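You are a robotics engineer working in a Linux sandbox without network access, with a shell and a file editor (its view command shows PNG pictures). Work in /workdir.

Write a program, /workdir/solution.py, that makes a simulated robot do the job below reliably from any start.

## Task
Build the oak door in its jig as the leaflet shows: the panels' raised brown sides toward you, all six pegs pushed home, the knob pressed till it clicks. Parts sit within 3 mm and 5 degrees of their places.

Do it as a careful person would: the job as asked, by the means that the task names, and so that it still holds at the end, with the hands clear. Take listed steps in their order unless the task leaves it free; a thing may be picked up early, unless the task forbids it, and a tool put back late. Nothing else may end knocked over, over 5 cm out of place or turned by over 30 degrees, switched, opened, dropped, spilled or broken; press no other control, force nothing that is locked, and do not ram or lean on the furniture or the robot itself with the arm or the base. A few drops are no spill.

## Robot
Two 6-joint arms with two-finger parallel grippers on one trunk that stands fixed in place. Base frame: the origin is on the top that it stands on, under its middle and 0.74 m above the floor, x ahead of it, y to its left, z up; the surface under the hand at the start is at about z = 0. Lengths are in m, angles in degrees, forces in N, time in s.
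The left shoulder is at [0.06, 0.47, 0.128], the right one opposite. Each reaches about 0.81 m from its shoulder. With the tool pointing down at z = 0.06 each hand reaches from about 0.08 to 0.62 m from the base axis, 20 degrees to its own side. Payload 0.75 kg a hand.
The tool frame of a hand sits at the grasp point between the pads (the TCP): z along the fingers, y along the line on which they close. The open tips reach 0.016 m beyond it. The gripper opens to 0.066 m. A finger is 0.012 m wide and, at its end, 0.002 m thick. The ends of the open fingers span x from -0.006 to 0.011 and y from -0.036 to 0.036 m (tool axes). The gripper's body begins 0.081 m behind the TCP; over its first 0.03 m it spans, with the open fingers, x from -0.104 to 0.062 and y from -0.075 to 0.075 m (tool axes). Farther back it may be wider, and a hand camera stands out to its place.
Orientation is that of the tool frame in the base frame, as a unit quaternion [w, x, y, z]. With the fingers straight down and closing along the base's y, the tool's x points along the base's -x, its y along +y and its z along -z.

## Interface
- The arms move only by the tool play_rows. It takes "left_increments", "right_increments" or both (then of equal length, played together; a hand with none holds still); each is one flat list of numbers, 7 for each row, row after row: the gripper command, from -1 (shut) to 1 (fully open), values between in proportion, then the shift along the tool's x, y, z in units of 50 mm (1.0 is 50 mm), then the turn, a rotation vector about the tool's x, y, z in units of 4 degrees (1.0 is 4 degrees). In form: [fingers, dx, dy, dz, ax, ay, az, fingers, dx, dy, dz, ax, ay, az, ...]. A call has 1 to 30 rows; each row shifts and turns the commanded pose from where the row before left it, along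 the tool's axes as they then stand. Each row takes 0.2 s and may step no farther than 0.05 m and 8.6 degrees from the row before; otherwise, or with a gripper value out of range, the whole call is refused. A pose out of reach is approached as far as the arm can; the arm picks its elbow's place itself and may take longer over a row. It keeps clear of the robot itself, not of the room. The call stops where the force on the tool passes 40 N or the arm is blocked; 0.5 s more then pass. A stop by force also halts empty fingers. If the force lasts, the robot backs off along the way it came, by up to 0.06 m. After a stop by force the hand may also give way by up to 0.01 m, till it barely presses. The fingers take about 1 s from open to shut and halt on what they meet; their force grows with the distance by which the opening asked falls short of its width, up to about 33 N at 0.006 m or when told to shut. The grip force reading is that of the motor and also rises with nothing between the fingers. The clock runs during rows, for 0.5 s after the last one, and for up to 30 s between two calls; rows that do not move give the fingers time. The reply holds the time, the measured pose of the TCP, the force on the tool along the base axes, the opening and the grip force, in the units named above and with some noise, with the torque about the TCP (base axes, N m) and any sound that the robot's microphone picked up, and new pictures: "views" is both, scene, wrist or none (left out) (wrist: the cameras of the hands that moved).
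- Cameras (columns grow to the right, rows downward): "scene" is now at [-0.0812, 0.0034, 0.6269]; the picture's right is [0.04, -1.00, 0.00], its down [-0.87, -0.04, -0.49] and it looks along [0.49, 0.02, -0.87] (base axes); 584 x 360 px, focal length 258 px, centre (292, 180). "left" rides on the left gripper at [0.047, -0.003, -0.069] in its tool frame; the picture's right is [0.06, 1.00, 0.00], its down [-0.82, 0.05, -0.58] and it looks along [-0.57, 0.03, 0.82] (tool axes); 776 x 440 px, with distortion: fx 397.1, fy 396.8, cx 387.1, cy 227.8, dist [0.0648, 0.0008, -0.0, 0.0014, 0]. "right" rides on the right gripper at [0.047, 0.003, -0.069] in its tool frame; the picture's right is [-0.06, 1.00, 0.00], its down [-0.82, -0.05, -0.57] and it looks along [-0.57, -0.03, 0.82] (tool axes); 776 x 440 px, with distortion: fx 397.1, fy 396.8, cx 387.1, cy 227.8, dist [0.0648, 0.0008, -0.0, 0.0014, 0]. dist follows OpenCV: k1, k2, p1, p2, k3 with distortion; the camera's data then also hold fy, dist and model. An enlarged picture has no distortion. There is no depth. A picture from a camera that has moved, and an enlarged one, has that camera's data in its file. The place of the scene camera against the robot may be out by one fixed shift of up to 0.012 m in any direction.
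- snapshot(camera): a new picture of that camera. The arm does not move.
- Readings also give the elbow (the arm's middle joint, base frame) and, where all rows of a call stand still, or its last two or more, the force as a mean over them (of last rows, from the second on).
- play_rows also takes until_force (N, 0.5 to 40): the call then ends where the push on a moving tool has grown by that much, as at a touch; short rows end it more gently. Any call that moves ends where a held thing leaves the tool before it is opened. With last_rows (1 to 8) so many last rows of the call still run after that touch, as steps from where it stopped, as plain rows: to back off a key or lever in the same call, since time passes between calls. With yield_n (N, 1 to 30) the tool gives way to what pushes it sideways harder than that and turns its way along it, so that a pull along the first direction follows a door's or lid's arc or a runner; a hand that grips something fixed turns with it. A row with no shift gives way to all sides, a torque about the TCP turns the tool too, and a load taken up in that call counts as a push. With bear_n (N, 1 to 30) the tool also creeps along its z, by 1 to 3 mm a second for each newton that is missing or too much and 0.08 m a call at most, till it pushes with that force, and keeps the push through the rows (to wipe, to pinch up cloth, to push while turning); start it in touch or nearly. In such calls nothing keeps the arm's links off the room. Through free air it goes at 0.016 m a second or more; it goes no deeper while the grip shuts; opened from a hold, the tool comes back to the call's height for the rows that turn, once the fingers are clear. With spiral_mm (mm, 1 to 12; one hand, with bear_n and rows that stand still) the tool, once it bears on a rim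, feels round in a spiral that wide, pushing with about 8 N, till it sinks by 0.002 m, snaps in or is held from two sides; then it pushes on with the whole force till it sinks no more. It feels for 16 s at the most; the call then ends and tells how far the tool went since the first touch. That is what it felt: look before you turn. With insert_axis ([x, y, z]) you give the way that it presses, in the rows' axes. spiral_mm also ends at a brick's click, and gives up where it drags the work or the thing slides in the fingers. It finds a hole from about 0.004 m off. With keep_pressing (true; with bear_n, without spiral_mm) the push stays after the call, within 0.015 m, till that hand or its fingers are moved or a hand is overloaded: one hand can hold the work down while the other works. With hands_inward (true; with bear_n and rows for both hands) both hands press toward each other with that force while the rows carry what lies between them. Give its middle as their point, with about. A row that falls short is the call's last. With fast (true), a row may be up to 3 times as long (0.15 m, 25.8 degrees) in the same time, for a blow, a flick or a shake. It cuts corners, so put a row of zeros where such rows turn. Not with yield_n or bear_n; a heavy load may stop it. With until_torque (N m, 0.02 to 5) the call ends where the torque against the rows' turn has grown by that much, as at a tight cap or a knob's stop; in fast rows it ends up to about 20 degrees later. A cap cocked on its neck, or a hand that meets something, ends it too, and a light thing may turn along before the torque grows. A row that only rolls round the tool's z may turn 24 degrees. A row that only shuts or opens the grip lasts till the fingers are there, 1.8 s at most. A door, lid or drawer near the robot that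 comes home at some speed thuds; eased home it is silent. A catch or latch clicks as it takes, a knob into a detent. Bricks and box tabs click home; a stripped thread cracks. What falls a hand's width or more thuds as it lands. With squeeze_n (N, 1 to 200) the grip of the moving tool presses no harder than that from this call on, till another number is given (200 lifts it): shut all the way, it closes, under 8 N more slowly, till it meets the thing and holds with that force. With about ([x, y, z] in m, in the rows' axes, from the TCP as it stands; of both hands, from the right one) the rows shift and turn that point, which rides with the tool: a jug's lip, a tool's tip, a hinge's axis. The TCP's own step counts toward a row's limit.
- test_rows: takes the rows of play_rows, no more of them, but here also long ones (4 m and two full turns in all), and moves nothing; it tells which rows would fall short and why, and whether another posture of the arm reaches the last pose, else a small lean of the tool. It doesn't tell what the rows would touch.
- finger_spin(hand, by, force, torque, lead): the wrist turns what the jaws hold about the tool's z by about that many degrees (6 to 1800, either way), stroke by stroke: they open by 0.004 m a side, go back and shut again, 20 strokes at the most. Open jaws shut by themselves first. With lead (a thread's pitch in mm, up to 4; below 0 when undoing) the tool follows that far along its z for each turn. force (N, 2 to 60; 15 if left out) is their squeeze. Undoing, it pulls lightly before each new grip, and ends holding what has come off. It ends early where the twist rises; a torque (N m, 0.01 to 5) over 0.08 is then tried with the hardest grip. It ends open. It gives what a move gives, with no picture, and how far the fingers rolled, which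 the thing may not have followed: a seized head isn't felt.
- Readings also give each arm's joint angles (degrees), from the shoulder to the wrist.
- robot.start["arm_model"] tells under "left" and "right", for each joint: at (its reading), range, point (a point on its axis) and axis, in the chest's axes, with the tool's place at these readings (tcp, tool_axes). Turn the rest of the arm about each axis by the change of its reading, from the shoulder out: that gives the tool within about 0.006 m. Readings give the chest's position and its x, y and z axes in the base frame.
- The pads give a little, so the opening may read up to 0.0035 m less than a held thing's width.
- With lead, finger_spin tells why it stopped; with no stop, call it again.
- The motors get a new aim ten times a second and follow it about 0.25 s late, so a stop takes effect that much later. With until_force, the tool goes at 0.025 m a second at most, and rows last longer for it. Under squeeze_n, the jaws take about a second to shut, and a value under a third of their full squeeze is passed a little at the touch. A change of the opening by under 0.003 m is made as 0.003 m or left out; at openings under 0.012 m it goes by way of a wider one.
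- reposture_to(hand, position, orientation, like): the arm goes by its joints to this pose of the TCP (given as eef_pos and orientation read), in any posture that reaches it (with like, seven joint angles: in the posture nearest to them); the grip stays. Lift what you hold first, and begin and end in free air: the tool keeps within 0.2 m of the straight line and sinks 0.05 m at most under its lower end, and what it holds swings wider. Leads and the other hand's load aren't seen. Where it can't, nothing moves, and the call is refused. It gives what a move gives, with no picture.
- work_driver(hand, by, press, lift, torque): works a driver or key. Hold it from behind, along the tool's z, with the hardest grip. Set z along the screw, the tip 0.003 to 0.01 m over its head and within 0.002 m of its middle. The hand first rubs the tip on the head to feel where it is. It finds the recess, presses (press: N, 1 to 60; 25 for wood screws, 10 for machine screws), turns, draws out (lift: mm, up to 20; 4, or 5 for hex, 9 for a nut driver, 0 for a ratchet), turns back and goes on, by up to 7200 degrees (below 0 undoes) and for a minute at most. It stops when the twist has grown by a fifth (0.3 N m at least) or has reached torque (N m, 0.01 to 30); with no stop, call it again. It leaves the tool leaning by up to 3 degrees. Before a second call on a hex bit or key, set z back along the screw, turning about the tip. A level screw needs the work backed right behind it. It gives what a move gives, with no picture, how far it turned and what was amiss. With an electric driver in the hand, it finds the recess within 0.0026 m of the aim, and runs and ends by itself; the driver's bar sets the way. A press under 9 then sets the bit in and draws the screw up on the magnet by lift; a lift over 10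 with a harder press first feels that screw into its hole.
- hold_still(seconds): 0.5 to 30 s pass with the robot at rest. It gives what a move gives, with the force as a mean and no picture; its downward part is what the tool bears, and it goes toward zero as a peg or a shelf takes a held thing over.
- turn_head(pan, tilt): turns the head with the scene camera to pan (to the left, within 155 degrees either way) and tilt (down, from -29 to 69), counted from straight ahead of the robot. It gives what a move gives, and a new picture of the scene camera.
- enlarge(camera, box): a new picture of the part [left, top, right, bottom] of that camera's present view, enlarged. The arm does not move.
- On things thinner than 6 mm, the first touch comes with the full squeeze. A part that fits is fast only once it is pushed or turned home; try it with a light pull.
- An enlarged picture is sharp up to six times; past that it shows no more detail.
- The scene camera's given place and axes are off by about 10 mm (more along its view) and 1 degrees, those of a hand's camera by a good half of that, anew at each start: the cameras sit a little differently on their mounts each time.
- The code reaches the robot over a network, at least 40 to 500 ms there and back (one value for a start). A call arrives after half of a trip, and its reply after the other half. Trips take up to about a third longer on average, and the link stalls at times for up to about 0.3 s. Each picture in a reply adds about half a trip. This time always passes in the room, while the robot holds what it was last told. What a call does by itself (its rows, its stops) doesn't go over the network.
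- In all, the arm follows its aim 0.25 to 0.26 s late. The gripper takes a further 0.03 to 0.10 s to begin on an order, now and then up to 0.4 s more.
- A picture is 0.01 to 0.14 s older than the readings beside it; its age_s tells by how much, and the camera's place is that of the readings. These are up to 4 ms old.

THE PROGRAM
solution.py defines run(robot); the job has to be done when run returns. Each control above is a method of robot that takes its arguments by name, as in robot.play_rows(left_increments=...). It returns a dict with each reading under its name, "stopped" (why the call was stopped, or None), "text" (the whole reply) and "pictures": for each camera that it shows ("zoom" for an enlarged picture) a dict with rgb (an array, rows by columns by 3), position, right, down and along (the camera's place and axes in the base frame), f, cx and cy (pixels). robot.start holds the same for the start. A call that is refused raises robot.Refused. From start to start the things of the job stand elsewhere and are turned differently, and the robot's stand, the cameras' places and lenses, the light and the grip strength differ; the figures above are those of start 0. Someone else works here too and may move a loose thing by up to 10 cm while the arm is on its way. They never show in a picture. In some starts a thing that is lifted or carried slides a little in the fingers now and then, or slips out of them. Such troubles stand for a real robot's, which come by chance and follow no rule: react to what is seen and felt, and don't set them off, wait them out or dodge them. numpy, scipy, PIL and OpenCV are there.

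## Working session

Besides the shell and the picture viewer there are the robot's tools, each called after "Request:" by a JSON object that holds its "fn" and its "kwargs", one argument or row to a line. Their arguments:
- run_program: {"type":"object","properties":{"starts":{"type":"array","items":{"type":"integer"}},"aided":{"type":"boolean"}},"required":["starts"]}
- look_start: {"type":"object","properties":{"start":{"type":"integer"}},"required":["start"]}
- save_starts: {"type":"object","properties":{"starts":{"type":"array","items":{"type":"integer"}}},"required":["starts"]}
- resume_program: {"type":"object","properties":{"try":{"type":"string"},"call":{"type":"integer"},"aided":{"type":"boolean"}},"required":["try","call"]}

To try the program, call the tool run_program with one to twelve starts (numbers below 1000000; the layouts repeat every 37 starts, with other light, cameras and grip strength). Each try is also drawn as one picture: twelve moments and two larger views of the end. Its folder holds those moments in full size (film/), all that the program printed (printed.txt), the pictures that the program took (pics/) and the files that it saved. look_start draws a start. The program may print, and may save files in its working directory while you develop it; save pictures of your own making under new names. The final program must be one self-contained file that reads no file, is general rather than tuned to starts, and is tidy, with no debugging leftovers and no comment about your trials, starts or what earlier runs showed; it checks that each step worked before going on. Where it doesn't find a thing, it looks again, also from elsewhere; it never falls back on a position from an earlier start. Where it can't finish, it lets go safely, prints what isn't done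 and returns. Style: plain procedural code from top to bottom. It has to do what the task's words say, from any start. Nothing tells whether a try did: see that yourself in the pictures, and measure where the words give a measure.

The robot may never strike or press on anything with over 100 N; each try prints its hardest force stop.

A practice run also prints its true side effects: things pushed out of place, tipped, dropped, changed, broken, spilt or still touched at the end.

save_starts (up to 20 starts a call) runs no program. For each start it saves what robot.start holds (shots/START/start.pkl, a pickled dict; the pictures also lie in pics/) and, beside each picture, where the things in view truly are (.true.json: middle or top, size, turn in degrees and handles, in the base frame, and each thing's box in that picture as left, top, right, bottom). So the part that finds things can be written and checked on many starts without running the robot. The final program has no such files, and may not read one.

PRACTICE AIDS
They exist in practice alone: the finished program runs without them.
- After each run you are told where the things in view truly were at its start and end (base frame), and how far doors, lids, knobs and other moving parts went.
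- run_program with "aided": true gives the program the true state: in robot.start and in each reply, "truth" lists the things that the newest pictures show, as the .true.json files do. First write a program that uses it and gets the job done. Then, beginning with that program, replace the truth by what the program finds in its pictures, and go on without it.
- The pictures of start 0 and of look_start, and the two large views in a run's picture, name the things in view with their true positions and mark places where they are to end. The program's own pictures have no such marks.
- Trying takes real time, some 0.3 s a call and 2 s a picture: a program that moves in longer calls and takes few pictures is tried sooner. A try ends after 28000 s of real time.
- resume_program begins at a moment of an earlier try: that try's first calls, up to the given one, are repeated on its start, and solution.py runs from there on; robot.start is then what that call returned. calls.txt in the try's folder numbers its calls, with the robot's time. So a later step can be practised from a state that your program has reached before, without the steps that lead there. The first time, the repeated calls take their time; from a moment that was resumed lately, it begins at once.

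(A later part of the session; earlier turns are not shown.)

```bash
cd /workdir; cut -c1-220 runs/030_start57/log.txt | head -150
```

```text
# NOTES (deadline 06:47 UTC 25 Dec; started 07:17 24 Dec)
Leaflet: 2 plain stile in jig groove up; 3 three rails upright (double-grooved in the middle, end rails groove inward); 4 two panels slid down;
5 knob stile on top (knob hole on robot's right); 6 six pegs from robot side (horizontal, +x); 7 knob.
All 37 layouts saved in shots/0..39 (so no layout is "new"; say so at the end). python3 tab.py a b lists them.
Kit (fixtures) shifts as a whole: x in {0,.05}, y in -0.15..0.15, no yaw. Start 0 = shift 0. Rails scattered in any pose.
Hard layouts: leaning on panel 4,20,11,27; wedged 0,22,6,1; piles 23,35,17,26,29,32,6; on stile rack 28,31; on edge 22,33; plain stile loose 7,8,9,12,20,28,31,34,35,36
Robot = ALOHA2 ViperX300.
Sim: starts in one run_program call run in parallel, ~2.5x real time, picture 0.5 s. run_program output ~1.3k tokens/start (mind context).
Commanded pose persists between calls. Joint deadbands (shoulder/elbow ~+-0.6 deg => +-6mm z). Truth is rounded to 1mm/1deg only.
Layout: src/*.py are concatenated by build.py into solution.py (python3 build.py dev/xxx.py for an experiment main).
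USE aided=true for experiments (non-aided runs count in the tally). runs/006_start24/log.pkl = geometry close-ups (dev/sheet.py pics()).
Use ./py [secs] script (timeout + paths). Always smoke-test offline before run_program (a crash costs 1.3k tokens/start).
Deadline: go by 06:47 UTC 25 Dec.
12/21 leaflet [562.17 -225.63] 0.45 0.29 0.19 0.13 301
12/21 leaflet [555.95 -101.24] 0.97 0.52 0.54 0.36 169
12/21 leaflet [553.05 -23.57] 0.5 0.38 0.19 0.06 151
12/21 leaflet [573.69 177.86] 0.42 0.25 0.22 0.1 120
12/21 leaflet [673.58 -247.88] 0.6 0.35 0.35 0.14 255
12/21 leaflet [668.51 -137.67] 1.11 0.52 0.83 0.34 138
12/21 leaflet [660.37 -27.17] 0.59 0.35 0.36 0.13 119
12/21 leaflet [626.4 344.95] 0.31 0.23 0.1 0.05 184
12/21 leaflet [674.15 -257.12] 0.77 0.5 0.35 0.2 235
12/21 leaflet [668.74 -137.72] 1.17 0.6 0.82 0.34 138
12/21 leaflet [681.48 -24.11] 0.43 0.28 0.22 0.08 116
12/21 leaflet [695.88 354.49] 0.31 0.28 0.03 0.03 280
12/21 leaflet [734.54 -253.63] 0.65 0.35 0.29 0.31 257
12/21 leaflet [697.8 -140.32] 0.67 0.35 0.37 0.26 134
12/21 leaflet [726.81 -18.85] 0.43 0.3 0.14 0.13 108
12/21 leaflet [730.32 372.64] 0.42 0.36 0.06 0.06 194
12/21 leaflet [757.24 -397.42] 0.54 0.4 0.18 0.1 161
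12/21 leaflet [735.57 -228.12] 0.59 0.38 0.25 0.17 268
12/21 leaflet [763.8 146.18] 0.42 0.32 0.15 0.05 232
12/21 leaflet [771.55 323.14] 0.46 0.41 0.06 0.05 192
12/21 kit [356.65 -69.97 -0] leaflet [668.74 -137.72 0]
31/81 far off [-13.48 15.42 78.38 -7.3 95.77 103.28] [0.09 -1.08 0.03 -0.09 0.08 0.38]
70/164   fit plain stile 0.29 0.1 1187 [-2.7 -2.1 -3 -1.1 -0.3 2] sd [0.2 0.8 0.3 0.2 0.4 0.1]
70/164   fit plain stile 0.29 0.06 1189 [-6.2 -1.3 -0.4 -0.1 -0.1 3.4] sd [0.2 0.9 0.3 0.1 0.4 0.1]
70/164   fit plain stile 0.3 0.07 1185 [0.1 -2.5 0 0.1 0 0] sd [0.2 0.8 0.3 0.1 0.4 0.1]
70/164   fit knob stile 0.84 0.54 411 [0.1 0 0.1 -0 -0.6 -0] sd [0.1 0.3 0.3 0.1 0.3 0.1]
70/164   fit panel 1 0.58 0.37 758 [1.3 -0.6 0.5 -0.1 1.4 0] sd [0.1 0.2 0.2 0.2 0.1 0.1]
70/164   fit panel 1 0.59 0.36 759 [1.3 -0.6 0.6 -0 1.4 0] sd [0.1 0.2 0.2 0.2 0.1 0.1]
70/164   fit panel 1 0.6 0.38 759 [-0 0 0 0 0 -0] sd [0.1 0.2 0.2 0.2 0.1 0.1]
70/164   fit panel 2 0.69 0.56 619 [-0.1 -0.5 0.5 -0.2 -0.1 0.1] sd [0.1 0.2 0.2 0.2 0.1 0.1]
70/164   fit peg 1 0.94 0.89 135 [-0.5 -0 -0.1 -0 -0.6 -0.2] sd [0.2 0.3 0.3 0 0.9 0.8]
70/164   fit peg 2 0.91 0.86 100 [-0.6 0.1 -0.1 -0 -0.3 -0.3] sd [0.2 0.2 0.3 0 0.9 0.8]
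70/164   fit peg 3 0.91 0.85 135 [-0.4 -0 -0.1 -0 -0.5 -0.2] sd [0.2 0.2 0.3 0 0.9 0.8]
70/164   fit peg 4 0.89 0.79 73 [-0.5 0.1 -0.1 -0 -0.2 -0.1] sd [0.3 0.2 0.4 0 0.9 0.8]
70/164   fit peg 5 0.87 0.72 101 [-0.6 0.1 0 -0 -0.6 -0] sd [0.3 0.2 0.3 0 0.9 0.7]
70/164   fit peg 6 0.87 0.77 119 [-0.5 0.1 0.1 -0 -0.6 0] sd [0.2 0.2 0.3 0 0.8 0.6]
70/164   fit knob 0.71 0.58 194 [-0.6 0.2 -0.3 -0 -0.5 -0] sd [0.2 0.3 0.3 0 0.9 0.8]
70/164 seek plain stile [457.4 119.63 30.5] [454 120 27] (np.float64(-1.28), 0.08, 1052, True)
70/164 seek plain stile [456 16 12] [466 -139 28] (np.float64(1.24), 0.95, 747, True)
70/164 seek rail 1 [184 -128 12] [168 -128 10] (np.float64(1.11), 0.88, 396, True)
70/164 seek rail 2 [176 -272 12] [177 -286 10] (np.float64(0.93), 0.8, 306, True)
70/164 seek rail 3 [328 -312 12] [344 -324 89] (np.float64(0.88), 0.83, 564, True)
70/164 grooves [-0.63 0.38 0 0.41 0.21 -0.64] ((1,), (-1, 1), (-1,)) [0 1 1 1 1 0]
76/204 grooves [-0.63 0.38 0 0.41 0.21 -0.64] ((1,), (-1, 1), (-1,)) [0 1 1 1 1 0]
82/216 grooves [-0.63 0.38 0 0.41 1.21 -0.64] ((1,), (-1, 1), (-1,)) [0 1 1 1 0 0]
88/228 grooves [-0.63 1.38 0 0.41 1.21 -0.64] ((1,), (-1, 1), (-1,)) [0 0 1 1 0 0]
93/236 grooves [-0.63 1.38 0 1.41 1.21 -0.64] ((1,), (-1, 1), (-1,)) [0 0 1 0 0 0]
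99/249 grooves [-0.63 1.38 0.79 1.41 1.21 -0.64] ((1,), (-1, 1), (-1,)) [0 0 1 0 0 0]
103/262 PLAN rail 3 right table False 2.93 grip 1 [0 0 0] tool z [-0 0 -1]
108/287   fit rail 3 0.92 0.77 124 [0.3 -0.6 0.2 -0 -0.3 0.4] sd [0.4 0.1 0.6 0.1 0.4 1.3]
110/290   fit rail 3 0.91 0.78 146 [-0.1 -0.3 0.1 -0 -0.1 0] sd [0.2 0.1 0.3 0.1 0.2 0.7]
112/294   fit rail 3 0.88 0.71 163 [-0 0.4 0.1 0.1 0.2 -0.1] sd [0.1 0.1 0.3 0.1 0.2 0.6]
112/294   at grip [1.5 1 0.7 0.1 0.4 -0.2]
114/297   shut 44.3
117/301   fit rail 3 0.86 0.73 245 [0.4 -0.2 0.4 -0 -0 0.8] sd [0.1 0.1 0.3 0.1 0.1 0.6]
123/314   fit rail 3 0.94 0.8 201 [0 -0 -0 0.2 0 0] sd [0.1 0 0.4 0.1 0.2 0.6]
128/323   fit rail 3 0.95 0.7 132 [0.9 -0.4 -0.4 -0.3 -0.1 -0.2] sd [0.2 0.1 0.7 0.1 0.4 1.1]
138/335   fit plain stile 1.0 0.98 314 [-0.2 0.1 -0 0 -0.1 0.1] sd [0.5 0.4 0.5 0.4 0.7 0.4]
138/335   fit knob stile 0.86 0.69 146 [-0.2 -0.1 -0 -0 0 0] sd [0.6 0.7 0.5 0.7 0.9 0.7]
138/335   fit panel 1 0.87 0.69 75 [-0.5 0.6 -0.1 -0.1 0.5 -0.1] sd [0.6 0.7 0.5 0.7 0.4 0.6]
138/335   fit panel 2 0.85 0.75 61 [-1.6 1.7 -0.3 -0.6 -1.6 -0.1] sd [0.8 0.8 0.5 0.8 0.6 0.7]
138/335   fit rail 1 0.95 0.9 184 [0.2 0.1 0 0.5 -0.2 0.1] sd [0.5 0.2 0.4 0.3 0.8 1.2]
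138/335   fit rail 2 0.8 0.76 227 [-0 0.1 -0 0.1 -0.5 0] sd [0.5 0.3 0.4 0.3 0.6 1.1]
138/335   fit rail 3 0.85 0.88 39 [0.1 0.5 0 0.2 -0.1 -0.2] sd [0.5 1 0.5 0.9 1.4 1.4]
138/335 grooves [0 0 0 0 0 0] ((-1,), (-1,), (-1, 1)) [1 1 1 1 1 1]
144/368 grooves [-1 0 0 0 0 0] ((1,), (-1,), (-1, 1)) [0 1 1 1 1 1]
150/380 grooves [-1 1 0 0 0 0] ((1,), (-1,), (-1, 1)) [0 0 1 1 1 1]
155/390 grooves [-1 1 1 0 0 0] ((1,), (-1,), (-1, 1)) [0 0 0 1 1 1]
165/412 grooves [-1 1 1 0 1 0] ((1,), (-1,), (-1, 1)) [0 0 0 1 0 1]
170/423 grooves [-1 1 1 0 1 -1] ((1,), (-1, 1), (-1,)) [0 0 0 1 0 0]
179/444 grooves [-1 1 1 1 1 -1] ((1,), (-1, 1), (-1,)) [0 0 0 0 0 0]
182/454 PLAN plain stile right jig False 3.17 grip 0 [0 0 5] tool z [0 0.5 -0.87]
187/464   fit plain stile 0.98 0.85 336 [0.2 -0.2 -0.5 -0 0.1 0.1] sd [0.2 0.4 0.3 0.2 0.6 0.1]
190/468   fit plain stile 0.99 0.98 342 [-0.1 -0.1 -0 0.1 -0 -0] sd [0.1 0.4 0.1 0.1 0.4 0.1]
193/471   fit plain stile 0.99 1.0 347 [-0 0.1 -0 -0 -0 -0] sd [0.1 0.3 0.1 0.1 0.3 0.1]
193/471   at grip [0.9 -0.2 -1.8 -0.1 0.3 0]
195/476   shut 18.7
198/478   fit plain stile 0.94 0.77 351 [0 -0.3 0.3 0.2 0.1 0.1] sd [0.1 0.3 0.1 0.1 0.3 0.1]
203/487   fit plain stile 0.96 0.8 348 [0 -0 -0 -0 -0 -0] sd [0.1 0.3 0.1 0.1 0.3 0.1]
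203/487   wrist [0.1 0.1 0.2 -0 0 0]
206/491   fit plain stile 0.97 0.75 441 [-0 0 0.2 0 -0 -0] sd [0.1 0.3 0.1 0.1 0.3 0.1]
206/491   wrist [0.1 0.2 0.2 -0 0 0]
208/496  lined up [-0.2 -0.3 -0.2 -0 0 -0.1]
209/498  sink 30.08 [0.2 -0.7 30.1 -0.2 -0.2 0.1] F [-1.5 -0.7 -1.9]
210/499  sink 26.22 [-0 0.1 26.2 -0 0 0] F [1.1 1 -2.3]
211/501  sink 23.49 [0 -0 23.5 0.1 -0.1 0.1] F [1.7 1.1 -2]
212/503  sink 20.06 [0.6 -0.4 20.1 0.1 -0.4 0.1] F [-0.6 0.7 -4.3]
213/505  sink 15.24 [0.3 0.9 15.2 0.2 -0 0.1] F [-0.2 1.4 -1.7]
214/506  sink 10.09 [0.2 0.3 10.1 0.1 -0.1 -0] F [0.2 -0.2 -1.5]
215/508  sink 4.42 [0.9 -0.1 4.4 -0 -0.3 -0.1] F [0.8 0.7 -2.6]
216/510  sink 0.04 [0.2 -0 0 0.1 -0.2 -0] F [0.4 -1.2 0.7]
219/511   fit plain stile 0.94 0.75 334 [0.1 -0.1 -0 -0.1 0.2 -0.1] sd [0.1 0.4 0.1 0.1 0.3 0.1]
219/511   wrist [0.3 -0 0.4 -0.1 0 0]
219/511  stopped 0.98 0.65
222/514   fit plain stile 0.96 0.85 338 [-0.2 -0.2 0.3 0 -0.1 0] sd [0.1 0.3 0.1 0.1 0.3 0.1]
222/514  seated plain stile True [-0.2 -0.2 0.3 0 -0.1 0]
226/520   fit plain stile 0.99 0.95 314 [-0.2 -0.2 0.4 0 -0.1 0] sd [0.2 0.4 0.2 0.2 0.5 0.1]
226/520  seated plain stile True [-0.2 -0.2 0.4 0 -0.1 0]
229/529 PLAN rail 1 right mortise False 3.83 grip 1 [0 0 15] tool z [0.97 -0 -0.26]
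234/547   fit rail 1 0.94 0.74 106 [0.1 -0.1 0.1 0.6 -0.2 0.1] sd [0.3 0.1 0.9 0.1 0.5 1.1]
236/550   fit rail 1 0.96 0.87 115 [0.1 0 0.1 0 0.1 0] sd [0.2 0.1 0.6 0.1 0.3 0.7]
238/552   fit rail 1 0.94 0.82 140 [0.1 -0.1 0.1 0.1 0.1 -0] sd [0.1 0 0.6 0.1 0.2 0.5]
238/552   at grip [1.2 0.3 -0.8 0.1 0 0.1]
240/556   shut 44.3
243/559   fit rail 1 0.89 0.85 234 [0.1 -0.4 0 -0.1 0.1 0.2] sd [0.1 0 0.3 0.1 0.1 0.5]
249/572   fit rail 1 0.92 0.83 240 [-0.4 -0 0.2 -0 0.1 -0] sd [0.1 0 0.3 0.1 0.1 0.6]
249/572   wrist [0.2 0 -0.3 0 -0 0]
252/576   fit rail 1 0.93 0.87 229 [0.3 0.1 -0.3 -0 -0.1 -0] sd [0.1 0 0.2 0.1 0.1 0.5]
252/576   wrist [0.1 -0.1 -0.3 0 -0 0]
255/583  lined up [-0.1 0.2 0.4 0.4 0.1 0.2]
256/585  sink 27.56 [0.1 -0.1 27.6 0.1 -0.2 0.2] F [-0.6 1.4 -0.8]
257/586  sink 25.28 [0.1 0.9 25.3 0.2 -0.1 0.4] F [0.1 1.4 -1.5]
258/588  sink 21.29 [0.2 0.2 21.3 -0 -0.2 0] F [0.9 2.5 -2.6]
259/590  sink 18.41 [0.3 1.3 18.4 0.1 -0.2 0.3] F [2 0.9 -2.6]
260/592  sink 15.48 [0.1 -0.3 15.5 0.2 -0.2 0.1] F [-0.6 -0.2 -2]
261/594  sink 10.14 [0.3 0.9 10.1 0.2 -0 0.3] F [1.9 0.8 -0.5]
262/596  sink 4.77 [0.4 0.7 4.8 0.2 -0.2 0.2] F [0.4 -0.3 -1.5]
263/598  sink -0.05 [0.3 1.1 -0 -0 -0.2 0.5] F [0 0.9 0]
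266/599   fit rail 1 0.86 0.61 181 [0.1 0.1 -0.1 0.1 0.2 -0.1] sd [0.1 0 0.5 0.1 0.3 1]
266/599   wrist [0.2 0 -0.1 -0 -0 0]
266/599  stopped 0.04 0.99
269/602   fit rail 1 0.88 0.52 182 [0.6 0.9 -0.7 -0 0.1 -0] sd [0.2 0.1 0.5 0.1 0.3 1]
269/602  seated rail 1 True [0.6 0.9 -0.7 -0 0.1 -0]
273/608   fit rail 1 0.91 0.84 176 [0.4 1.1 -0.5 -0 0 -0.1] sd [0.2 0.1 0.6 0.2 0.4 1]
273/608  seated rail 1 True [0.4 1.1 -0.5 -0 0 -0.1]
277/624 PLAN rail 2 right mortise False 3.92 grip 1 [0 0 15] tool z [0.97 -0 -0.26]
281/639   fit rail 2 0.94 0.74 103 [-0.4 -0.5 -0.2 0 0.1 0.1] sd [0.3 0.1 0.9 0.1 0.5 1.2]
283/642   fit rail 2 0.96 0.88 118 [0.2 0 0 0.1 0.1 0] sd [0.2 0.1 0.6 0.1 0.3 0.7]
285/645   fit rail 2 0.99 0.98 140 [-0.3 -0.3 0.2 0.1 0 -0] sd [0.1 0 0.6 0.1 0.2 0.5]
285/645   at grip [-0.4 0.6 -0.3 0.2 0 -0.2]
287/648   shut 44.3
290/651   fit rail 2 0.93 0.92 229 [1 -0.3 -0.1 -0 -0.2 0.2] sd [0.1 0 0.3 0.1 0.1 0.5]
297/671   fit rail 2 0.78 0.61 246 [0 -0.1 1.8 -0.1 -2.9 -0.1] sd [0.1 0 0.4 0.1 0.2 0.6]
297/671   wrist [-0.5 0.1 0.5 -0 -0.1 0]
300/676   fit rail 2 0.88 0.69 241 [-0.4 0.2 0.6 -0 -0.1 0] sd [0.1 0 0.2 0.1 0.1 0.5]
300/676   wrist [-0.5 0.2 0.3 -0.1 -0.1 0]
302/681  lined up [-0.3 -0.9 0.5 0.1 -0.2 -0]
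303/683  sink 26.2 [-0.2 -0.7 26.2 -0.4 -0 -0.1] F [0.4 -4.2 -0.8]
304/684  sink 21.71 [0 0.5 21.7 -0.2 -0.1 0] F [0.9 0.5 -1.2]
305/686  sink 17.37 [-0.1 0.7 17.4 -0 -0.3 0.1] F [0.8 -1 -0.5]
306/688  sink 15.41 [-0.1 0.5 15.4 0.3 -0.2 0] F [0.1 0.4 0]
307/689  sink 8.74 [-0 0.6 8.7 0.2 -0.2 -0.1] F [-0.2 0.9 -0.5]
308/691  sink 2.02 [0.2 0.9 2 -0 -0.3 0.2] F [0.1 2.5 -1.7]
309/693  sink 0.74 [-0.2 1 0.7 0.2 -0.3 0.5] F [0.9 0.2 0.5]
310/694  sink 0.76 [-0.1 1 0.8 0.1 -0.3 0.5] F [-0.6 1.6 0.8]
313/696   fit rail 2 0.86 0.63 180 [-0.4 0.2 0.7 0 -0 0] sd [0.1 0.1 0.6 0.1 0.3 1]
313/696   wrist [0.3 0.3 0.2 0 0 0.1]
313/696  stopped -0.51 0.38
316/699   fit rail 2 0.85 0.66 183 [0.3 0.3 -0.7 -0 0.1 -0.1] sd [0.2 0.1 0.6 0.1 0.3 1]
316/699  seated rail 2 True [0.3 0.3 -0.7 -0 0.1 -0.1]
```

```bash
cd /workdir; grep -n -v -E '  fit | sink |  wrist|leaflet' runs/030_start57/log.txt | sed -n '55,130p' | cut -c1-190; echo; cat runs/030_start57/printed.txt | cut -c1-200
```

```text
209:416/889  stopped 0.95 1.76
211:419/892  seated panel 1 True [0.1 -0.1 0.1 -0.4 -0 0.3]
213:423/897  seated panel 1 True [-0.9 0 -4.8 -0.2 0.5 0.3]
214:427/909 PLAN panel 2 right bay False 3.23 grip 0 [-1.9 0 35] tool z [0 0.41 -0.91]
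218:440/926   at grip [-0.2 1.3 1.4 -0 -0.3 0.1]
219:442/931   shut 13.7
225:454/954  lined up [0.6 0.2 -0.4 0.1 0.2 0.2]
243:472/987  stopped 0.52 1.61
245:475/990  seated panel 2 True [-0.1 -0.2 -0.3 -0.1 0 -0.3]
247:479/996  seated panel 2 True [-0.2 -0.1 -1.1 -0.2 0.2 -0.3]
248:482/1006 PLAN knob stile left table False 2.32 grip 0 [0 0 5] tool z [0.25 -0.44 -0.87]
252:493/1037   at grip [-1.3 -0.2 -0.8 0 -0 0.1]
253:495/1041   shut 18.7
273:501/1061    HEARD heard: thud
274:501/1061    STOP stopped in row 16 (left hand): the held thing left the tool; the commanded pose is now the measured one
275:502/1062 SETBACK the left arm was stopped: stopped in row 16 (left hand): the held thing left the tool; the commanded pose is now the measured one
277:509/1076  seated panel 1 True [-0.4 0.1 -3.4 -0 -1.1 0.1]
279:510/1076  seated panel 2 True [-0.4 -0 -3.4 0.1 -1.1 -0.1]
281:511/1076  seated rail 1 True [-0.1 -0.2 0.1 0.1 0 0.2]
283:512/1076  seated rail 2 True [-0.1 -0.3 -0 0.1 -0 -0]
285:513/1076  seated rail 3 True [-0 -0.1 -0 -0.2 -0 0.1]
286:519/1076 seek knob stile [517.46 119.42 30.64] [514 120 28] (np.float64(-1.34), 0.16, 119, True)
287:519/1076 seek knob stile [224 -224 12] [163 -90 24] (np.float64(0.93), 1.0, 140, True)
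288:519/1076 PLAN knob stile right top False 3.15 grip 0 [0 0 5] tool z [0 0.5 -0.87]
292:532/1113   at grip [-0 0.4 -0.8 0.1 -0.2 0.1]
293:534/1117   shut 18.7
299:549/1148  lined up [0.3 0.3 1 -0.1 0.1 -0.2]
327:559/1161  stopped 0.28 1.28
329:562/1167  seated knob stile True [0.1 -0.2 -0.3 0.1 0.1 0]
331:566/1172  seated knob stile True [0.1 -0.2 -0.2 0.1 -0 0]
332:569/1182 PLAN peg 1 left hole False 3.4 grip 1 [-10 0 0] tool z [0.54 -0.81 0.22]
336:579/1206   at grip [-1.1 1.4 -0.3 -0.4 -0.2 0.2]
337:581/1210   shut 13.3
343:591/1236  lined up [0.4 0.3 -0.7 0.3 -0.2 -0.1]
344:592/1238  feed 0 [35.6 -0.7 0.2 -0.3 -0 0.1] F [0.4 -3.6 -1.3]
345:593/1240  feed 0 [33.5 -0.1 1 -0.5 -0.2 0.5] F [-0.2 -0.8 0.7]
346:594/1242  feed 0 [30.7 0.1 0.5 -0.1 0.1 -0.4] F [-1.8 2.6 -0.5]
347:595/1244  feed 0 [27.5 0.2 0.6 -0 0 0.1] F [1.1 -3.7 -0.6]
348:596/1246  feed 0 [23.7 0.2 -0.6 -0 -0.1 0.3] F [-0.4 -1.6 -1]
349:597/1248  feed 0 [20.8 0.1 -0.6 -0.2 0.1 0.7] F [0.2 0.1 0]
350:598/1250  feed 0 [18.9 -0.1 -0 -0.1 0.1 -0.2] F [-0.4 0.5 0.4]
351:599/1252  feed 0 [17 0.4 0 -0 -0.1 0.4] F [-0.9 -0.1 0.3]
352:600/1254  feed 0 [14.1 0.3 0.4 -0.5 -0.4 0.3] F [-0.8 0.9 -0.5]
353:601/1255  feed 0 [11.6 0.2 -0.2 -0.5 -0.1 0.7] F [-0.3 1.4 0.1]
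354:602/1257  feed 0 [8.6 0.2 0.3 -0.3 0.1 -0.1] F [-2 2.2 -0.3]
355:603/1259  feed 0 [6.1 0.6 0.5 -0.2 -0.1 0.5] F [-1.9 0.6 0]
356:604/1261  feed 0 [4.3 0.9 -0 -0.4 -0.3 0.4] F [-1.6 1.3 -0.3]
357:605/1263  feed 0 [4.3 1.6 -0.1 -0.5 -0.2 0.8] F [-1.5 0.3 -1]
358:606/1264  feed 3 [3.8 0.9 0.5 -0.7 -0.2 0.4] F [-4.8 2.9 0.8]
359:607/1265  feed 6 [3.7 0.5 0.2 -0.4 -0.4 0.2] F [-4.7 -4.3 0]
360:608/1266  feed 9 [3.5 0.3 0.3 -0.4 -0.3 0.1] F [-6.5 -3.9 0.4]
368:611/1268  in hole [1 -0.2 1.1 0.4 -1.7 -0.6] lean [8.2 0 0.5 0 3.9 0.3]
374:616/1277  seated peg 1 True [-0.9 -0 -0.2 0 -2 -0.5]
375:620/1293 PLAN peg 2 right hole False 3.69 grip 1 [-10 0 0] tool z [0.54 -0 -0.84]
379:632/1324   at grip [0.4 1.9 -0.3 -0.1 -0.1 0.3]
380:634/1327   shut 13.3
386:644/1350  lined up [0.8 0.2 -0.4 -0.2 -0.1 -0.2]
387:645/1352  feed 0 [25.4 -1.2 -0.7 -0.3 0.5 -0.1] F [0.6 2.2 -0.1]
388:646/1354  feed 0 [22.3 -0.7 -0.1 -0.8 0.3 -0.2] F [0.7 1.5 -0.7]
389:647/1356  feed 0 [18.9 -0.1 0.1 -0.1 0 -0] F [0.2 0.1 -0.2]
390:648/1358  feed 0 [16.2 -0.9 -0.4 -0.7 0.2 -0.1] F [-0.5 2.2 -2.4]
391:649/1360  feed 0 [12 -0.1 -0 -0.1 0.1 0.1] F [-0.5 1.3 -0.1]
392:650/1362  feed 0 [9.3 -0.8 -0.2 -0.5 0.2 -0.3] F [0.1 2.8 -0.7]
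393:651/1364  feed 0 [6.7 -0.2 0.5 0.1 0.1 -0.2] F [-1.5 -0.8 0.4]
394:652/1365  feed 0 [3.3 -0.7 0.1 -0.5 0.3 -0.4] F [-0.8 1.4 -1.2]
395:653/1367  feed 0 [2.4 -0.4 0.7 0.2 0.3 0.2] F [-4.7 -0.1 0.7]
396:654/1368  feed 3 [2.4 -0.5 0.7 0.2 0.3 0.2] F [-5.3 -1.3 -0.4]
397:655/1370  feed 6 [2.4 -0.4 0.6 0 0.4 0.4] F [-9.6 -0.2 0.4]
398:656/1371  feed 9 [2.4 -0.6 0.5 0.1 0.4 0.2] F [-8.4 0.8 -0.1]
401:659/1372  in hole [-0 0.4 -0.6 0.2 0.5 -0.7] lean [0.5 -0.2 0 -0 0.2 0.2]
407:664/1380  seated peg 2 True [-0.2 -0.1 -0.5 0 -4.2 -0.6]
408:668/1393 PLAN peg 3 left hole False 2.78 grip 1 [-10 0 0] tool z [0.29 -0.48 -0.83]
412:678/1417   at grip [-0.9 0.1 -0.9 -0.3 -0 -0.2]
413:680/1420   shut 13.7
419:691/1445  lined up [-0.3 -0.2 0.4 0.3 0.3 -0.2]
420:692/1447  feed 0 [38.9 -1.3 2.5 -0.6 0.1 -0.2] F [-0.4 0.5 -0.8]

Setback: the left arm was stopped: stopped in row 16 (left hand): the held thing left the tool; the commanded pose is now the measured one
Setback: the knob won't go into its hole
Setback: the left arm can't move straight there
Setback: the left arm can't move straight there
Setback: the left arm was stopped: stopped in row 13 (left hand): the force on the tool passed its limit at 40 N (the readings are from after the stop); the commanded pose is now the measured one
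Setback: the knob has moved
Setback: the knob is nowhere to be seen
Setback: the knob is nowhere to be seen
Not done: peg 5, knob
```

```bash
cd /workdir; cat src/d_kit.py src/o_door.py src/z_main.py
```

```text
# ---------------------------------------------------------------- the kit
# Fixtures are given in the jig's axes: origin on the table under its middle, x away from the robot, y along it.
# A part's axes are those that it has in the finished door, with the origin at its middle.

RAIL_PITCH = 157.5 * MM
BAYS = (-RAIL_PITCH / 2, RAIL_PITCH / 2)


def jig_block(xs, ys):
    top = corners_of((xs[0] + 3, xs[1] - 3), (ys[0] + 3, ys[1] - 3), [44])
    return solid(corners_of(xs, ys, (12, 39.5)) + top, PINE)


def jig_shape():
    solids = [box((-50, 50), (-210, 210), (0, 12), BOARD)]
    for side in (-1, 1):
        solids += [jig_block(about(22 * s, 12), about(79 * side, 30)) for s in (-1, 1)]
        solids.append(jig_block((-20, 20), about(192.5 * side, 12)))
    return shape(solids)


def peg_rack_shape():
    solids = [box((0, 109), (-87.5, 87.5), (0, 6), PINE)]
    solids += [box((x, x + 19), (-87.5, 87.5), (6, 44), PINE) for x in (0, 90)]
    return shape(solids)


def stile_rack_shape():
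    solids = [box((-12, 12), (-103, 103), (0, 6), PINE)]
    for y in (-115, 115):
        solids.append(box((-55, 55), about(y, 12), (0, 8), PINE))
        solids += [box(xs, about(y, 12), (8, 18), PINE) for xs in ((-55, -40), (-20, 20), (40, 55))]
    return shape(solids)


def stand_shape():
    solids = [box(xs, (-105, 105), (0, 34), PINE) for xs in ((-105, -89.2), (-80.8, -65))]
    solids += [box((-89.2, -80.8), ys, (0, 34), PINE) for ys in ((-105, -89.5), (-60.5, -14.5), (14.5, 60.5), (89.5, 105))]
    solids += [box(xs, (-30, 30), (0, 6), PINE) for xs in ((-65, -16), (16, 59))]
    for x in (0, 75):
        solids.append(box(about(x, 16), (-80, 80), (0, 9), PINE))
        for side in (-1, 1):
            solids.append(box(about(x, 16), (65.3 * side, 80 * side), (9, 50), PINE))
            solids.append(box(about(x + 10 * side, 6), (-57.5, 57.5), (9, 18), PINE))
            solids += [box(about(x + 10 * s, 6), (57.5 * side, 65.3 * side), (9, 50), PINE) for s in (-1, 1)]
    return shape(solids)


def stile_shape(up, knob_at=None):
    """up is 1 where the groove opens upward and -1 where it opens downward."""
    solids = [box(xs, (-180, 180), (-22.5, 22.5), OAK) for xs in ((-9.5, -3.8), (3.8, 9.5))]
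    solids.append(box((-3.8, 3.8), (-180, 180), (-22.5 * up, -7.5 * up), OAK))
    for side in (-1, 1):
        solids.append(box((-3.8, 3.8), (171.4 * side, 180 * side), (-7.5 * up, 22.5 * up), OAK))
        solids.append(box((-3.8, 3.8), (13.9 * side, 143.6 * side), (-7.5 * up, 13.5 * up), OAK))
    holes = [(y, 5.5 * up, 4.2) for y in (-157.5, 0, 157.5)] + ([] if knob_at is None else [(knob_at, 2.5, 4.2)])
    return shape(solids, [hole + (x,) for hole in holes for x in (-9.5, 9.5)])


def rail_shape(grooves):
    """grooves: the sides (-1, 1) along y that have one."""
    solids = [box(xs, (-22.5, 22.5), (-62.5, 62.5), OAK) for xs in ((-9.5, -3.8), (3.8, 9.5))]
    solids.append(box((-3.8, 3.8), [side * (13.5 if side in grooves else 22.5) for side in (-1, 1)], (-62.5, 62.5), OAK))
    for end in (-1, 1):
        solids.append(solid(corners_of((-3.5, 3.5), (-13.5, 13.5), (62.5 * end, 86.5 * end))
                            + corners_of((-1.9, 1.9), (-11.2, 11.2), [90.5 * end]), OAK))
    return shape(solids, [(0, z, 4.4, x) for z in (-79.5, 79.5) for x in (-3.5, 3.5)])


def panel_shape():
    return shape([solid(corners_of((-3.2, 3.2), (-64, 64), (-67.5, 67.5)) + corners_of((-2, 2), (-62.7, 62.7), (-70.5, 70.5)), BURL),
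                  solid(corners_of([-3.2], (-54.5, 54.5), (-61, 61)) + corners_of([-7.5], (-38.5, 38.5), (-45, 45)), BURL),
                  box((-9, -7.5), (-38.3, 38.3), (-44.8, 44.8), BURL), box((3.2, 5.1), (-54, 54), (-60.4, 60.4), OAK)])


def peg_shape():
    """The origin is where the head meets the shank."""
    return shape([turned_solid([(-18, 5.8), (-16.7, 7.1), (-15.5, 7.5), (0, 7.5)], WALNUT),
                  turned_solid([(0, 3.9), (20, 3.9), (24, 2)], WALNUT, 16)])


def knob_shape():
    head = [(-26, 3), (-25.4, 7.5), (-24.2, 10.8), (-22.6, 12.5), (-20.8, 13.1), (-14.8, 13.1), (-8.8, 7.3)]
    return shape([turned_solid(head, BRASS), turned_solid([(-8.8, 7.3), (-6, 7.3)], BRASS),
                  turned_solid([(-6, 7.3), (-1, 9), (0, 9)], BRASS), turned_solid([(0, 3.9), (11, 3.9)], BRASS)])


def leaflet_shape():
    """A tent of card, in slices so that boxes round them fit it closely."""
    def level(z):
        return corners_of(about(47 * z / 265, 96.5 - 95 * z / 265), (-210, 210), [z])
    heights = 0, 15, 32, 50, 68, 86, 104, 124, 150, 180, 220, 266
    return shape([solid(level(low) + level(high), PAPER) for low, high in zip(heights, heights[1:])])


FIXTURES = {"jig": (jig_shape(), (0, 0, 0)), "peg rack": (peg_rack_shape(), (-0.075, 0.335, 0)),
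            "stile rack": (stile_rack_shape(), (0.13, 0.19, 0)), "stand": (stand_shape(), (0.01, -0.33, 0))}
PEG_HOMES = [(x, 0.2675 + 0.045 * i) for i in range(4) for x in (0.015, -0.075) if i < 2 or x < 0]
PLAIN_STILE, KNOB_STILE = stile_shape(1), stile_shape(-1, -80)
RAILS = {grooves: rail_shape(grooves) for grooves in ((), (-1,), (1,), (-1, 1))}
PANEL, PEG, KNOB, LEAFLET = panel_shape(), peg_shape(), knob_shape(), leaflet_shape()



# ---------------------------------------------------------------- the door

def lower_pose(cell):
    """Where the plain stile is, or is to be."""
    return place(cell.lower) if cell.lower.done else place(cell.jig) @ pose((0, 0, 0.0345))


def door_axes(cell):
    """The plain stile's middle with the jig's axes."""
    return pose(lower_pose(cell)[:3, 3], place(cell.jig)[:3, :3])


def free_seats(parts, seats):
    return [seat for seat in seats if not any(p.done and norm(place(p)[:3, 3] - seat.poses[0][:3, 3]) < 0.02 for p in parts)]


def seats_for(cell, part):
    """The seats that are open to the part."""
    D = door_axes(cell)
    if part is cell.lower:
        return [seat_of("jig", [D, D @ HALF_TURNS[2]], -EZ, (44, 32, 24))]
    if part.kind == "rail":
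        seats = [seat_of("mortise", [D @ pose((0, end * RAIL_PITCH, 0.085)) @ S for S in [np.eye(4)] + HALF_TURNS
                                     if end == 0 or S[1, 1] * part.grooves[0] == -end], -EZ, (40, 28, 21.5), mates=[cell.lower])
                 for end in ((0,) if len(part.grooves) == 2 else (-1, 1))]
        return free_seats(cell.rails, seats)
    if part.kind == "panel":
        seats = [seat_of("bay", [D @ pose((0, y, 0.085))], -EZ, (175, 133, 30), mates=cell.rails) for y in BAYS[::-1]]
        return free_seats(cell.panels, seats)[:1]
    if part is cell.upper:
        return [seat_of("top", [D @ pose((0, 0, 0.17))], -EZ, (40, 28, 21.5), mates=cell.rails + cell.panels)]
    U = pose(place(cell.upper)[:3, 3], D[:3, :3])
    if part.kind == "peg":
        seats = [seat_of("hole", [T @ pose((-0.0095, end * RAIL_PITCH, z))], EX, (36, 24, 11), worth - end, [stile] + cell.rails, play)
                 for T, z, stile, worth, play in ((D, 0.0055, cell.lower, 0.5, 0.002), (U, -0.0055, cell.upper, 0.0, 0.012))
                 for end in (-1, 0, 1)]
        return free_seats(cell.pegs, seats)
    return [seat_of("hole", [U @ pose((-0.0095, -0.08, 0.0025))], EX, (23, 11, 4), 0.0, [cell.upper] + cell.rails, 0.012)]


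def lies_on(upper, lower):
    """Whether lifting the lower part would meet the upper one."""
    boxes, points = boxes_of([upper]), apply(place(lower), surface_points(lower.shape, 0.004))
    boxes.middles[0, 2] = -2
    return min(box_gaps(boxes, points + h * EZ, 0.02).min() for h in (0.006, 0.012, 0.02, 0.03)) < -1.5 * MM


def rests_on_table(rail):
    """Whether the rail lies flat on the table, or stands on its edge there."""
    T = place(rail)
    return T[2, 3] < (0.025 if abs(T[2, 1]) > 0.99 else 0.0125)


def clear_the_way(cell):
    """Lay aside, topmost first, each rail that is in the way or would be out of reach once the others stand."""
    D = door_axes(cell)
    ghosts = [thing("", PLAIN_STILE, D)] + [thing("", RAILS[()], D @ pose((0, end * RAIL_PITCH, 0.085))) for end in (-1, 0, 1)]
    settled = []
    for _ in range(9):
        loose = [r for r in cell.rails if not r.done and all(r is not s for s in settled)]
        if not loose:
            return
        park_free_arms(cell)
        loose.sort(key=lambda r: (r is not cell.arms["left"].load and r is not cell.arms["right"].load,
                                  any(lies_on(other, r) for other in loose if other is not r), -place(r)[2, 3]))
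        for rail in loose:
            seats = seats_for(cell, rail)
            aside = not rests_on_table(rail) or (not cell.lower.done and lies_on(rail, cell.lower))
            cell.ghosts = ghosts
            plan = None if aside else best_plan(cell, rail, seats)
            if plan and plan.put.seat.name != "table":
                settled.append(rail)
                break
            cell.ghosts = []
            takes = direct_plans(cell, rail, [])[0]
            cell.ghosts = ghosts
            plan = table_plan(cell, rail, takes, direct_plans(cell, rail, seats)[1])
            cell.ghosts = []
            if plan:
                near = [r for r in loose if norm(gap(place(rail), place(r))[:3]) < 0.16]
                carry_out(cell, rail, plan)
                if rail.lost or not all(rests_on_table(r) for r in near):
                    recover(cell)
                break
        cell.ghosts = []


def steps_of(cell):
    return [[cell.lower], cell.rails, cell.panels, [cell.upper], cell.pegs, [cell.knob]]


def next_part(cell):
    """Of the first step that isn't done: the part that is in a hand, or else the one that has failed least."""
    if holder_of(cell, cell.knob):
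        return cell.knob
    for group in steps_of(cell):
        waiting = [part for part in group if not part.done]
        if waiting:
            return min(waiting, key=lambda part: (holder_of(cell, part) is None, part.misses))
    return None


def built_in(cell, part):
    """Whether a later part holds this one in its seat."""
    later = {"rail": [cell.upper], "panel": [cell.upper], "stile": cell.rails if part is cell.lower else cell.pegs}
    return any(p.done for p in later.get(part.kind, []))


def leeway(part):
    """How far from home a seated part may be."""
    return (1.8 if part.kind == "peg" and part.pokes < 3 else 2.5) * MM


def check_seats(cell):
    """Look whether the seated parts that could come out are still home, from the head and if need be from close by."""
    for part in [p for p in cell.parts if p.done and not built_in(cell, p)]:
        before, views = place(part), [head_look(cell, part.home[:3, 3], head_zoom(part))]
        left = seated_fit(cell, part, views)
        put(part, before)
        if left is None or left > leeway(part):
            part.steady = False
            views = [frozen(views[0])] + look_round(cell, apply(before, part.skin), [], 2)
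            if best_views(part, scene_of(cell), views, 1, 7):
                left = seated_fit(cell, part, views)
                part.done = left is not None and left < leeway(part)
                part.lost, part.rest = left is None, before
            part.steady = part.done
            park_free_arms(cell)


def check_loose(cell, views):
    """Look whether the parts that wait their turn are still where they were. A rail that leans is always in doubt."""
    for part in [p for p in cell.parts if not (p.done or p.lost or is_round(p) or holder_of(cell, p))]:
        before, chosen = place(part), best_views(part, scene_of(cell), views, 2, 10)
        moved = chosen and (not refit(cell, part, chosen, 1.5, 1.5) or apart(part, before, place(part)) > 0.005)
        if moved or (part.kind == "rail" and not rests_on_table(part)):
            part.lost, part.rest = True, place(part)
        put(part, before)


def forget_lost(cell):
    """Take the parts whose place isn't known out of the model, noting where they were last. Gives them."""
    lost = [part for part in cell.parts if part.lost]
    for part in lost:
        part.last = place(part)[:3, 3] if place(part)[2, 3] > -0.5 else part.last
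        put(part, NOWHERE)
    return lost


def find_lost(cell, views):
    """Find each part whose place isn't known."""
    lost = forget_lost(cell)
    for part in lost:
        alike = [part] + [other for other in lost if other is not part and other.kind == part.kind != "stile"]
        guesses = [T for other in alike for T in (other.rest, other.home) if T is not None and T[2, 3] > 0]
        part.lost = not find_loose(cell, part, views, part.last, guesses)
        part.sure = cell.cleared = False
    if any(part.lost for part in lost):
        raise Setback("the %s is nowhere to be seen" % next(part.name for part in lost if part.lost))
    read_grooves(cell, views)


def recover(cell):
    """After a setback: make sure of what the hands hold, and find again whatever has moved."""
    for arm in cell.arms.values():
        if arm.load:
            set_fingers(cell, arm, 0)
            if not holds(arm):
                unload(arm, True)
        if arm.load is None and arm.opening < 0.01:
            set_fingers(cell, arm, 0.025)
    forget_lost(cell)
    for arm in sorted(cell.arms.values(), key=lambda arm: arm.load is not None):
        park(cell, arm)
        if arm.load and not (sight_load(cell, arm) or search_hand(cell, arm)):
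            set_down(cell, arm)
            park(cell, arm)
    check_seats(cell)
    views = [frozen(v) for v in table_views(cell)]
    check_loose(cell, views)
    find_lost(cell, views)


# ---------------------------------------------------------------- the job

def troubles(cell):
    """The exceptions after which the work can go on."""
    return Setback, cell.robot.Refused, np.linalg.LinAlgError


def survey(cell):
    """Find the kit, learn the arms' errors on it, and find the parts. Any that stay lost are sought again later."""
    for arm in cell.arms.values():
        draw_back(cell, arm)
    for pan, tilt in ((0, 56), (0, 50), (0, 62), (12, 56), (-12, 56)):
        cell.head = node(camera_pose(cell.robot.turn_head(pan=pan, tilt=tilt)["pictures"]["scene"]))
        overview = head_view(cell)
        found, views = find_kit(cell, overview)
        if found:
            break
    else:
        raise Setback("the jig is nowhere to be seen")
    find_leaflet(cell, overview, views)
    fill_racks(cell)
    log("kit", cell.kit.local[:3, 3] / MM, "leaflet", cell.leaflet.local[:3, 3] / MM)
    views = [frozen(v) for v in views]
    for arm in cell.arms.values():
        views += calibrate(cell, arm)
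        park(cell, arm)
    for part in cell.parts:
        chosen = best_views(part, scene_of(cell), views, 5)
        seen = chosen and refit(cell, part, chosen, 6 if part.kind == "stile" else 1.5, 1)
        part.lost = part.kind == "stile" and not seen
    for k in range(3):
        cell.rails.append(new_part(cell, "rail", "rail %d" % (k + 1), RAILS[()], 0.07, NOWHERE))
        cell.rails[-1].lost = True
    with contextlib.suppress(Setback):
        find_lost(cell, views)


def build_door(cell):
    """Seat the parts in their order. After a setback, look what has happened and go on from there."""
    setbacks, checked = 0, False
    while setbacks < 7:
        try:
            if setbacks or any(part.lost for part in cell.parts):
                recover(cell)
            part = next_part(cell)
            if not checked and (part is None or part is cell.knob):
                park_free_arms(cell)
                check_seats(cell)
                checked = True
                continue
            if part is None:
                return
            checked = False
            for arm in cell.arms.values():
                if arm.load and arm.load is not part:
                    empty_hand(cell, arm)
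            if not cell.cleared and (part is cell.lower or part.kind == "rail"):
                clear_the_way(cell)
                if not all(rail.done or rail.sure for rail in cell.rails):
                    recover(cell)
                cell.cleared = True
            seat_part(cell, part, seats_for(cell, part))
            setbacks = 0
            lift_bars(cell)
        except troubles(cell) as setback:
            log("SETBACK", setback)
            print("Setback:", setback)
            setbacks += 1


def empty_hand(cell, arm):
    """Lay down what the hand still holds, and draw the arm back."""
    if arm.load:
        plan = table_plan(cell, arm.load, *direct_plans(cell, arm.load, []))
        if plan:
            lay_down(cell, arm, plan.put.pose)
        else:
            set_down(cell, arm)
    park(cell, arm)


def run(robot):
    cell = new_cell(robot)
    try:
        survey(cell)
        build_door(cell)
    except troubles(cell) as setback:
        log("SETBACK", setback)
        print("Setback:", setback)
    for arm in cell.arms.values():
        try:
            empty_hand(cell, arm)
        except troubles(cell) as setback:
            print("Setback:", setback)
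    undone = [part.name for part in cell.parts if not part.done] if cell.parts else ["the whole door"]
    print("Not done: " + ", ".join(undone) if undone else "The door is built.")
```

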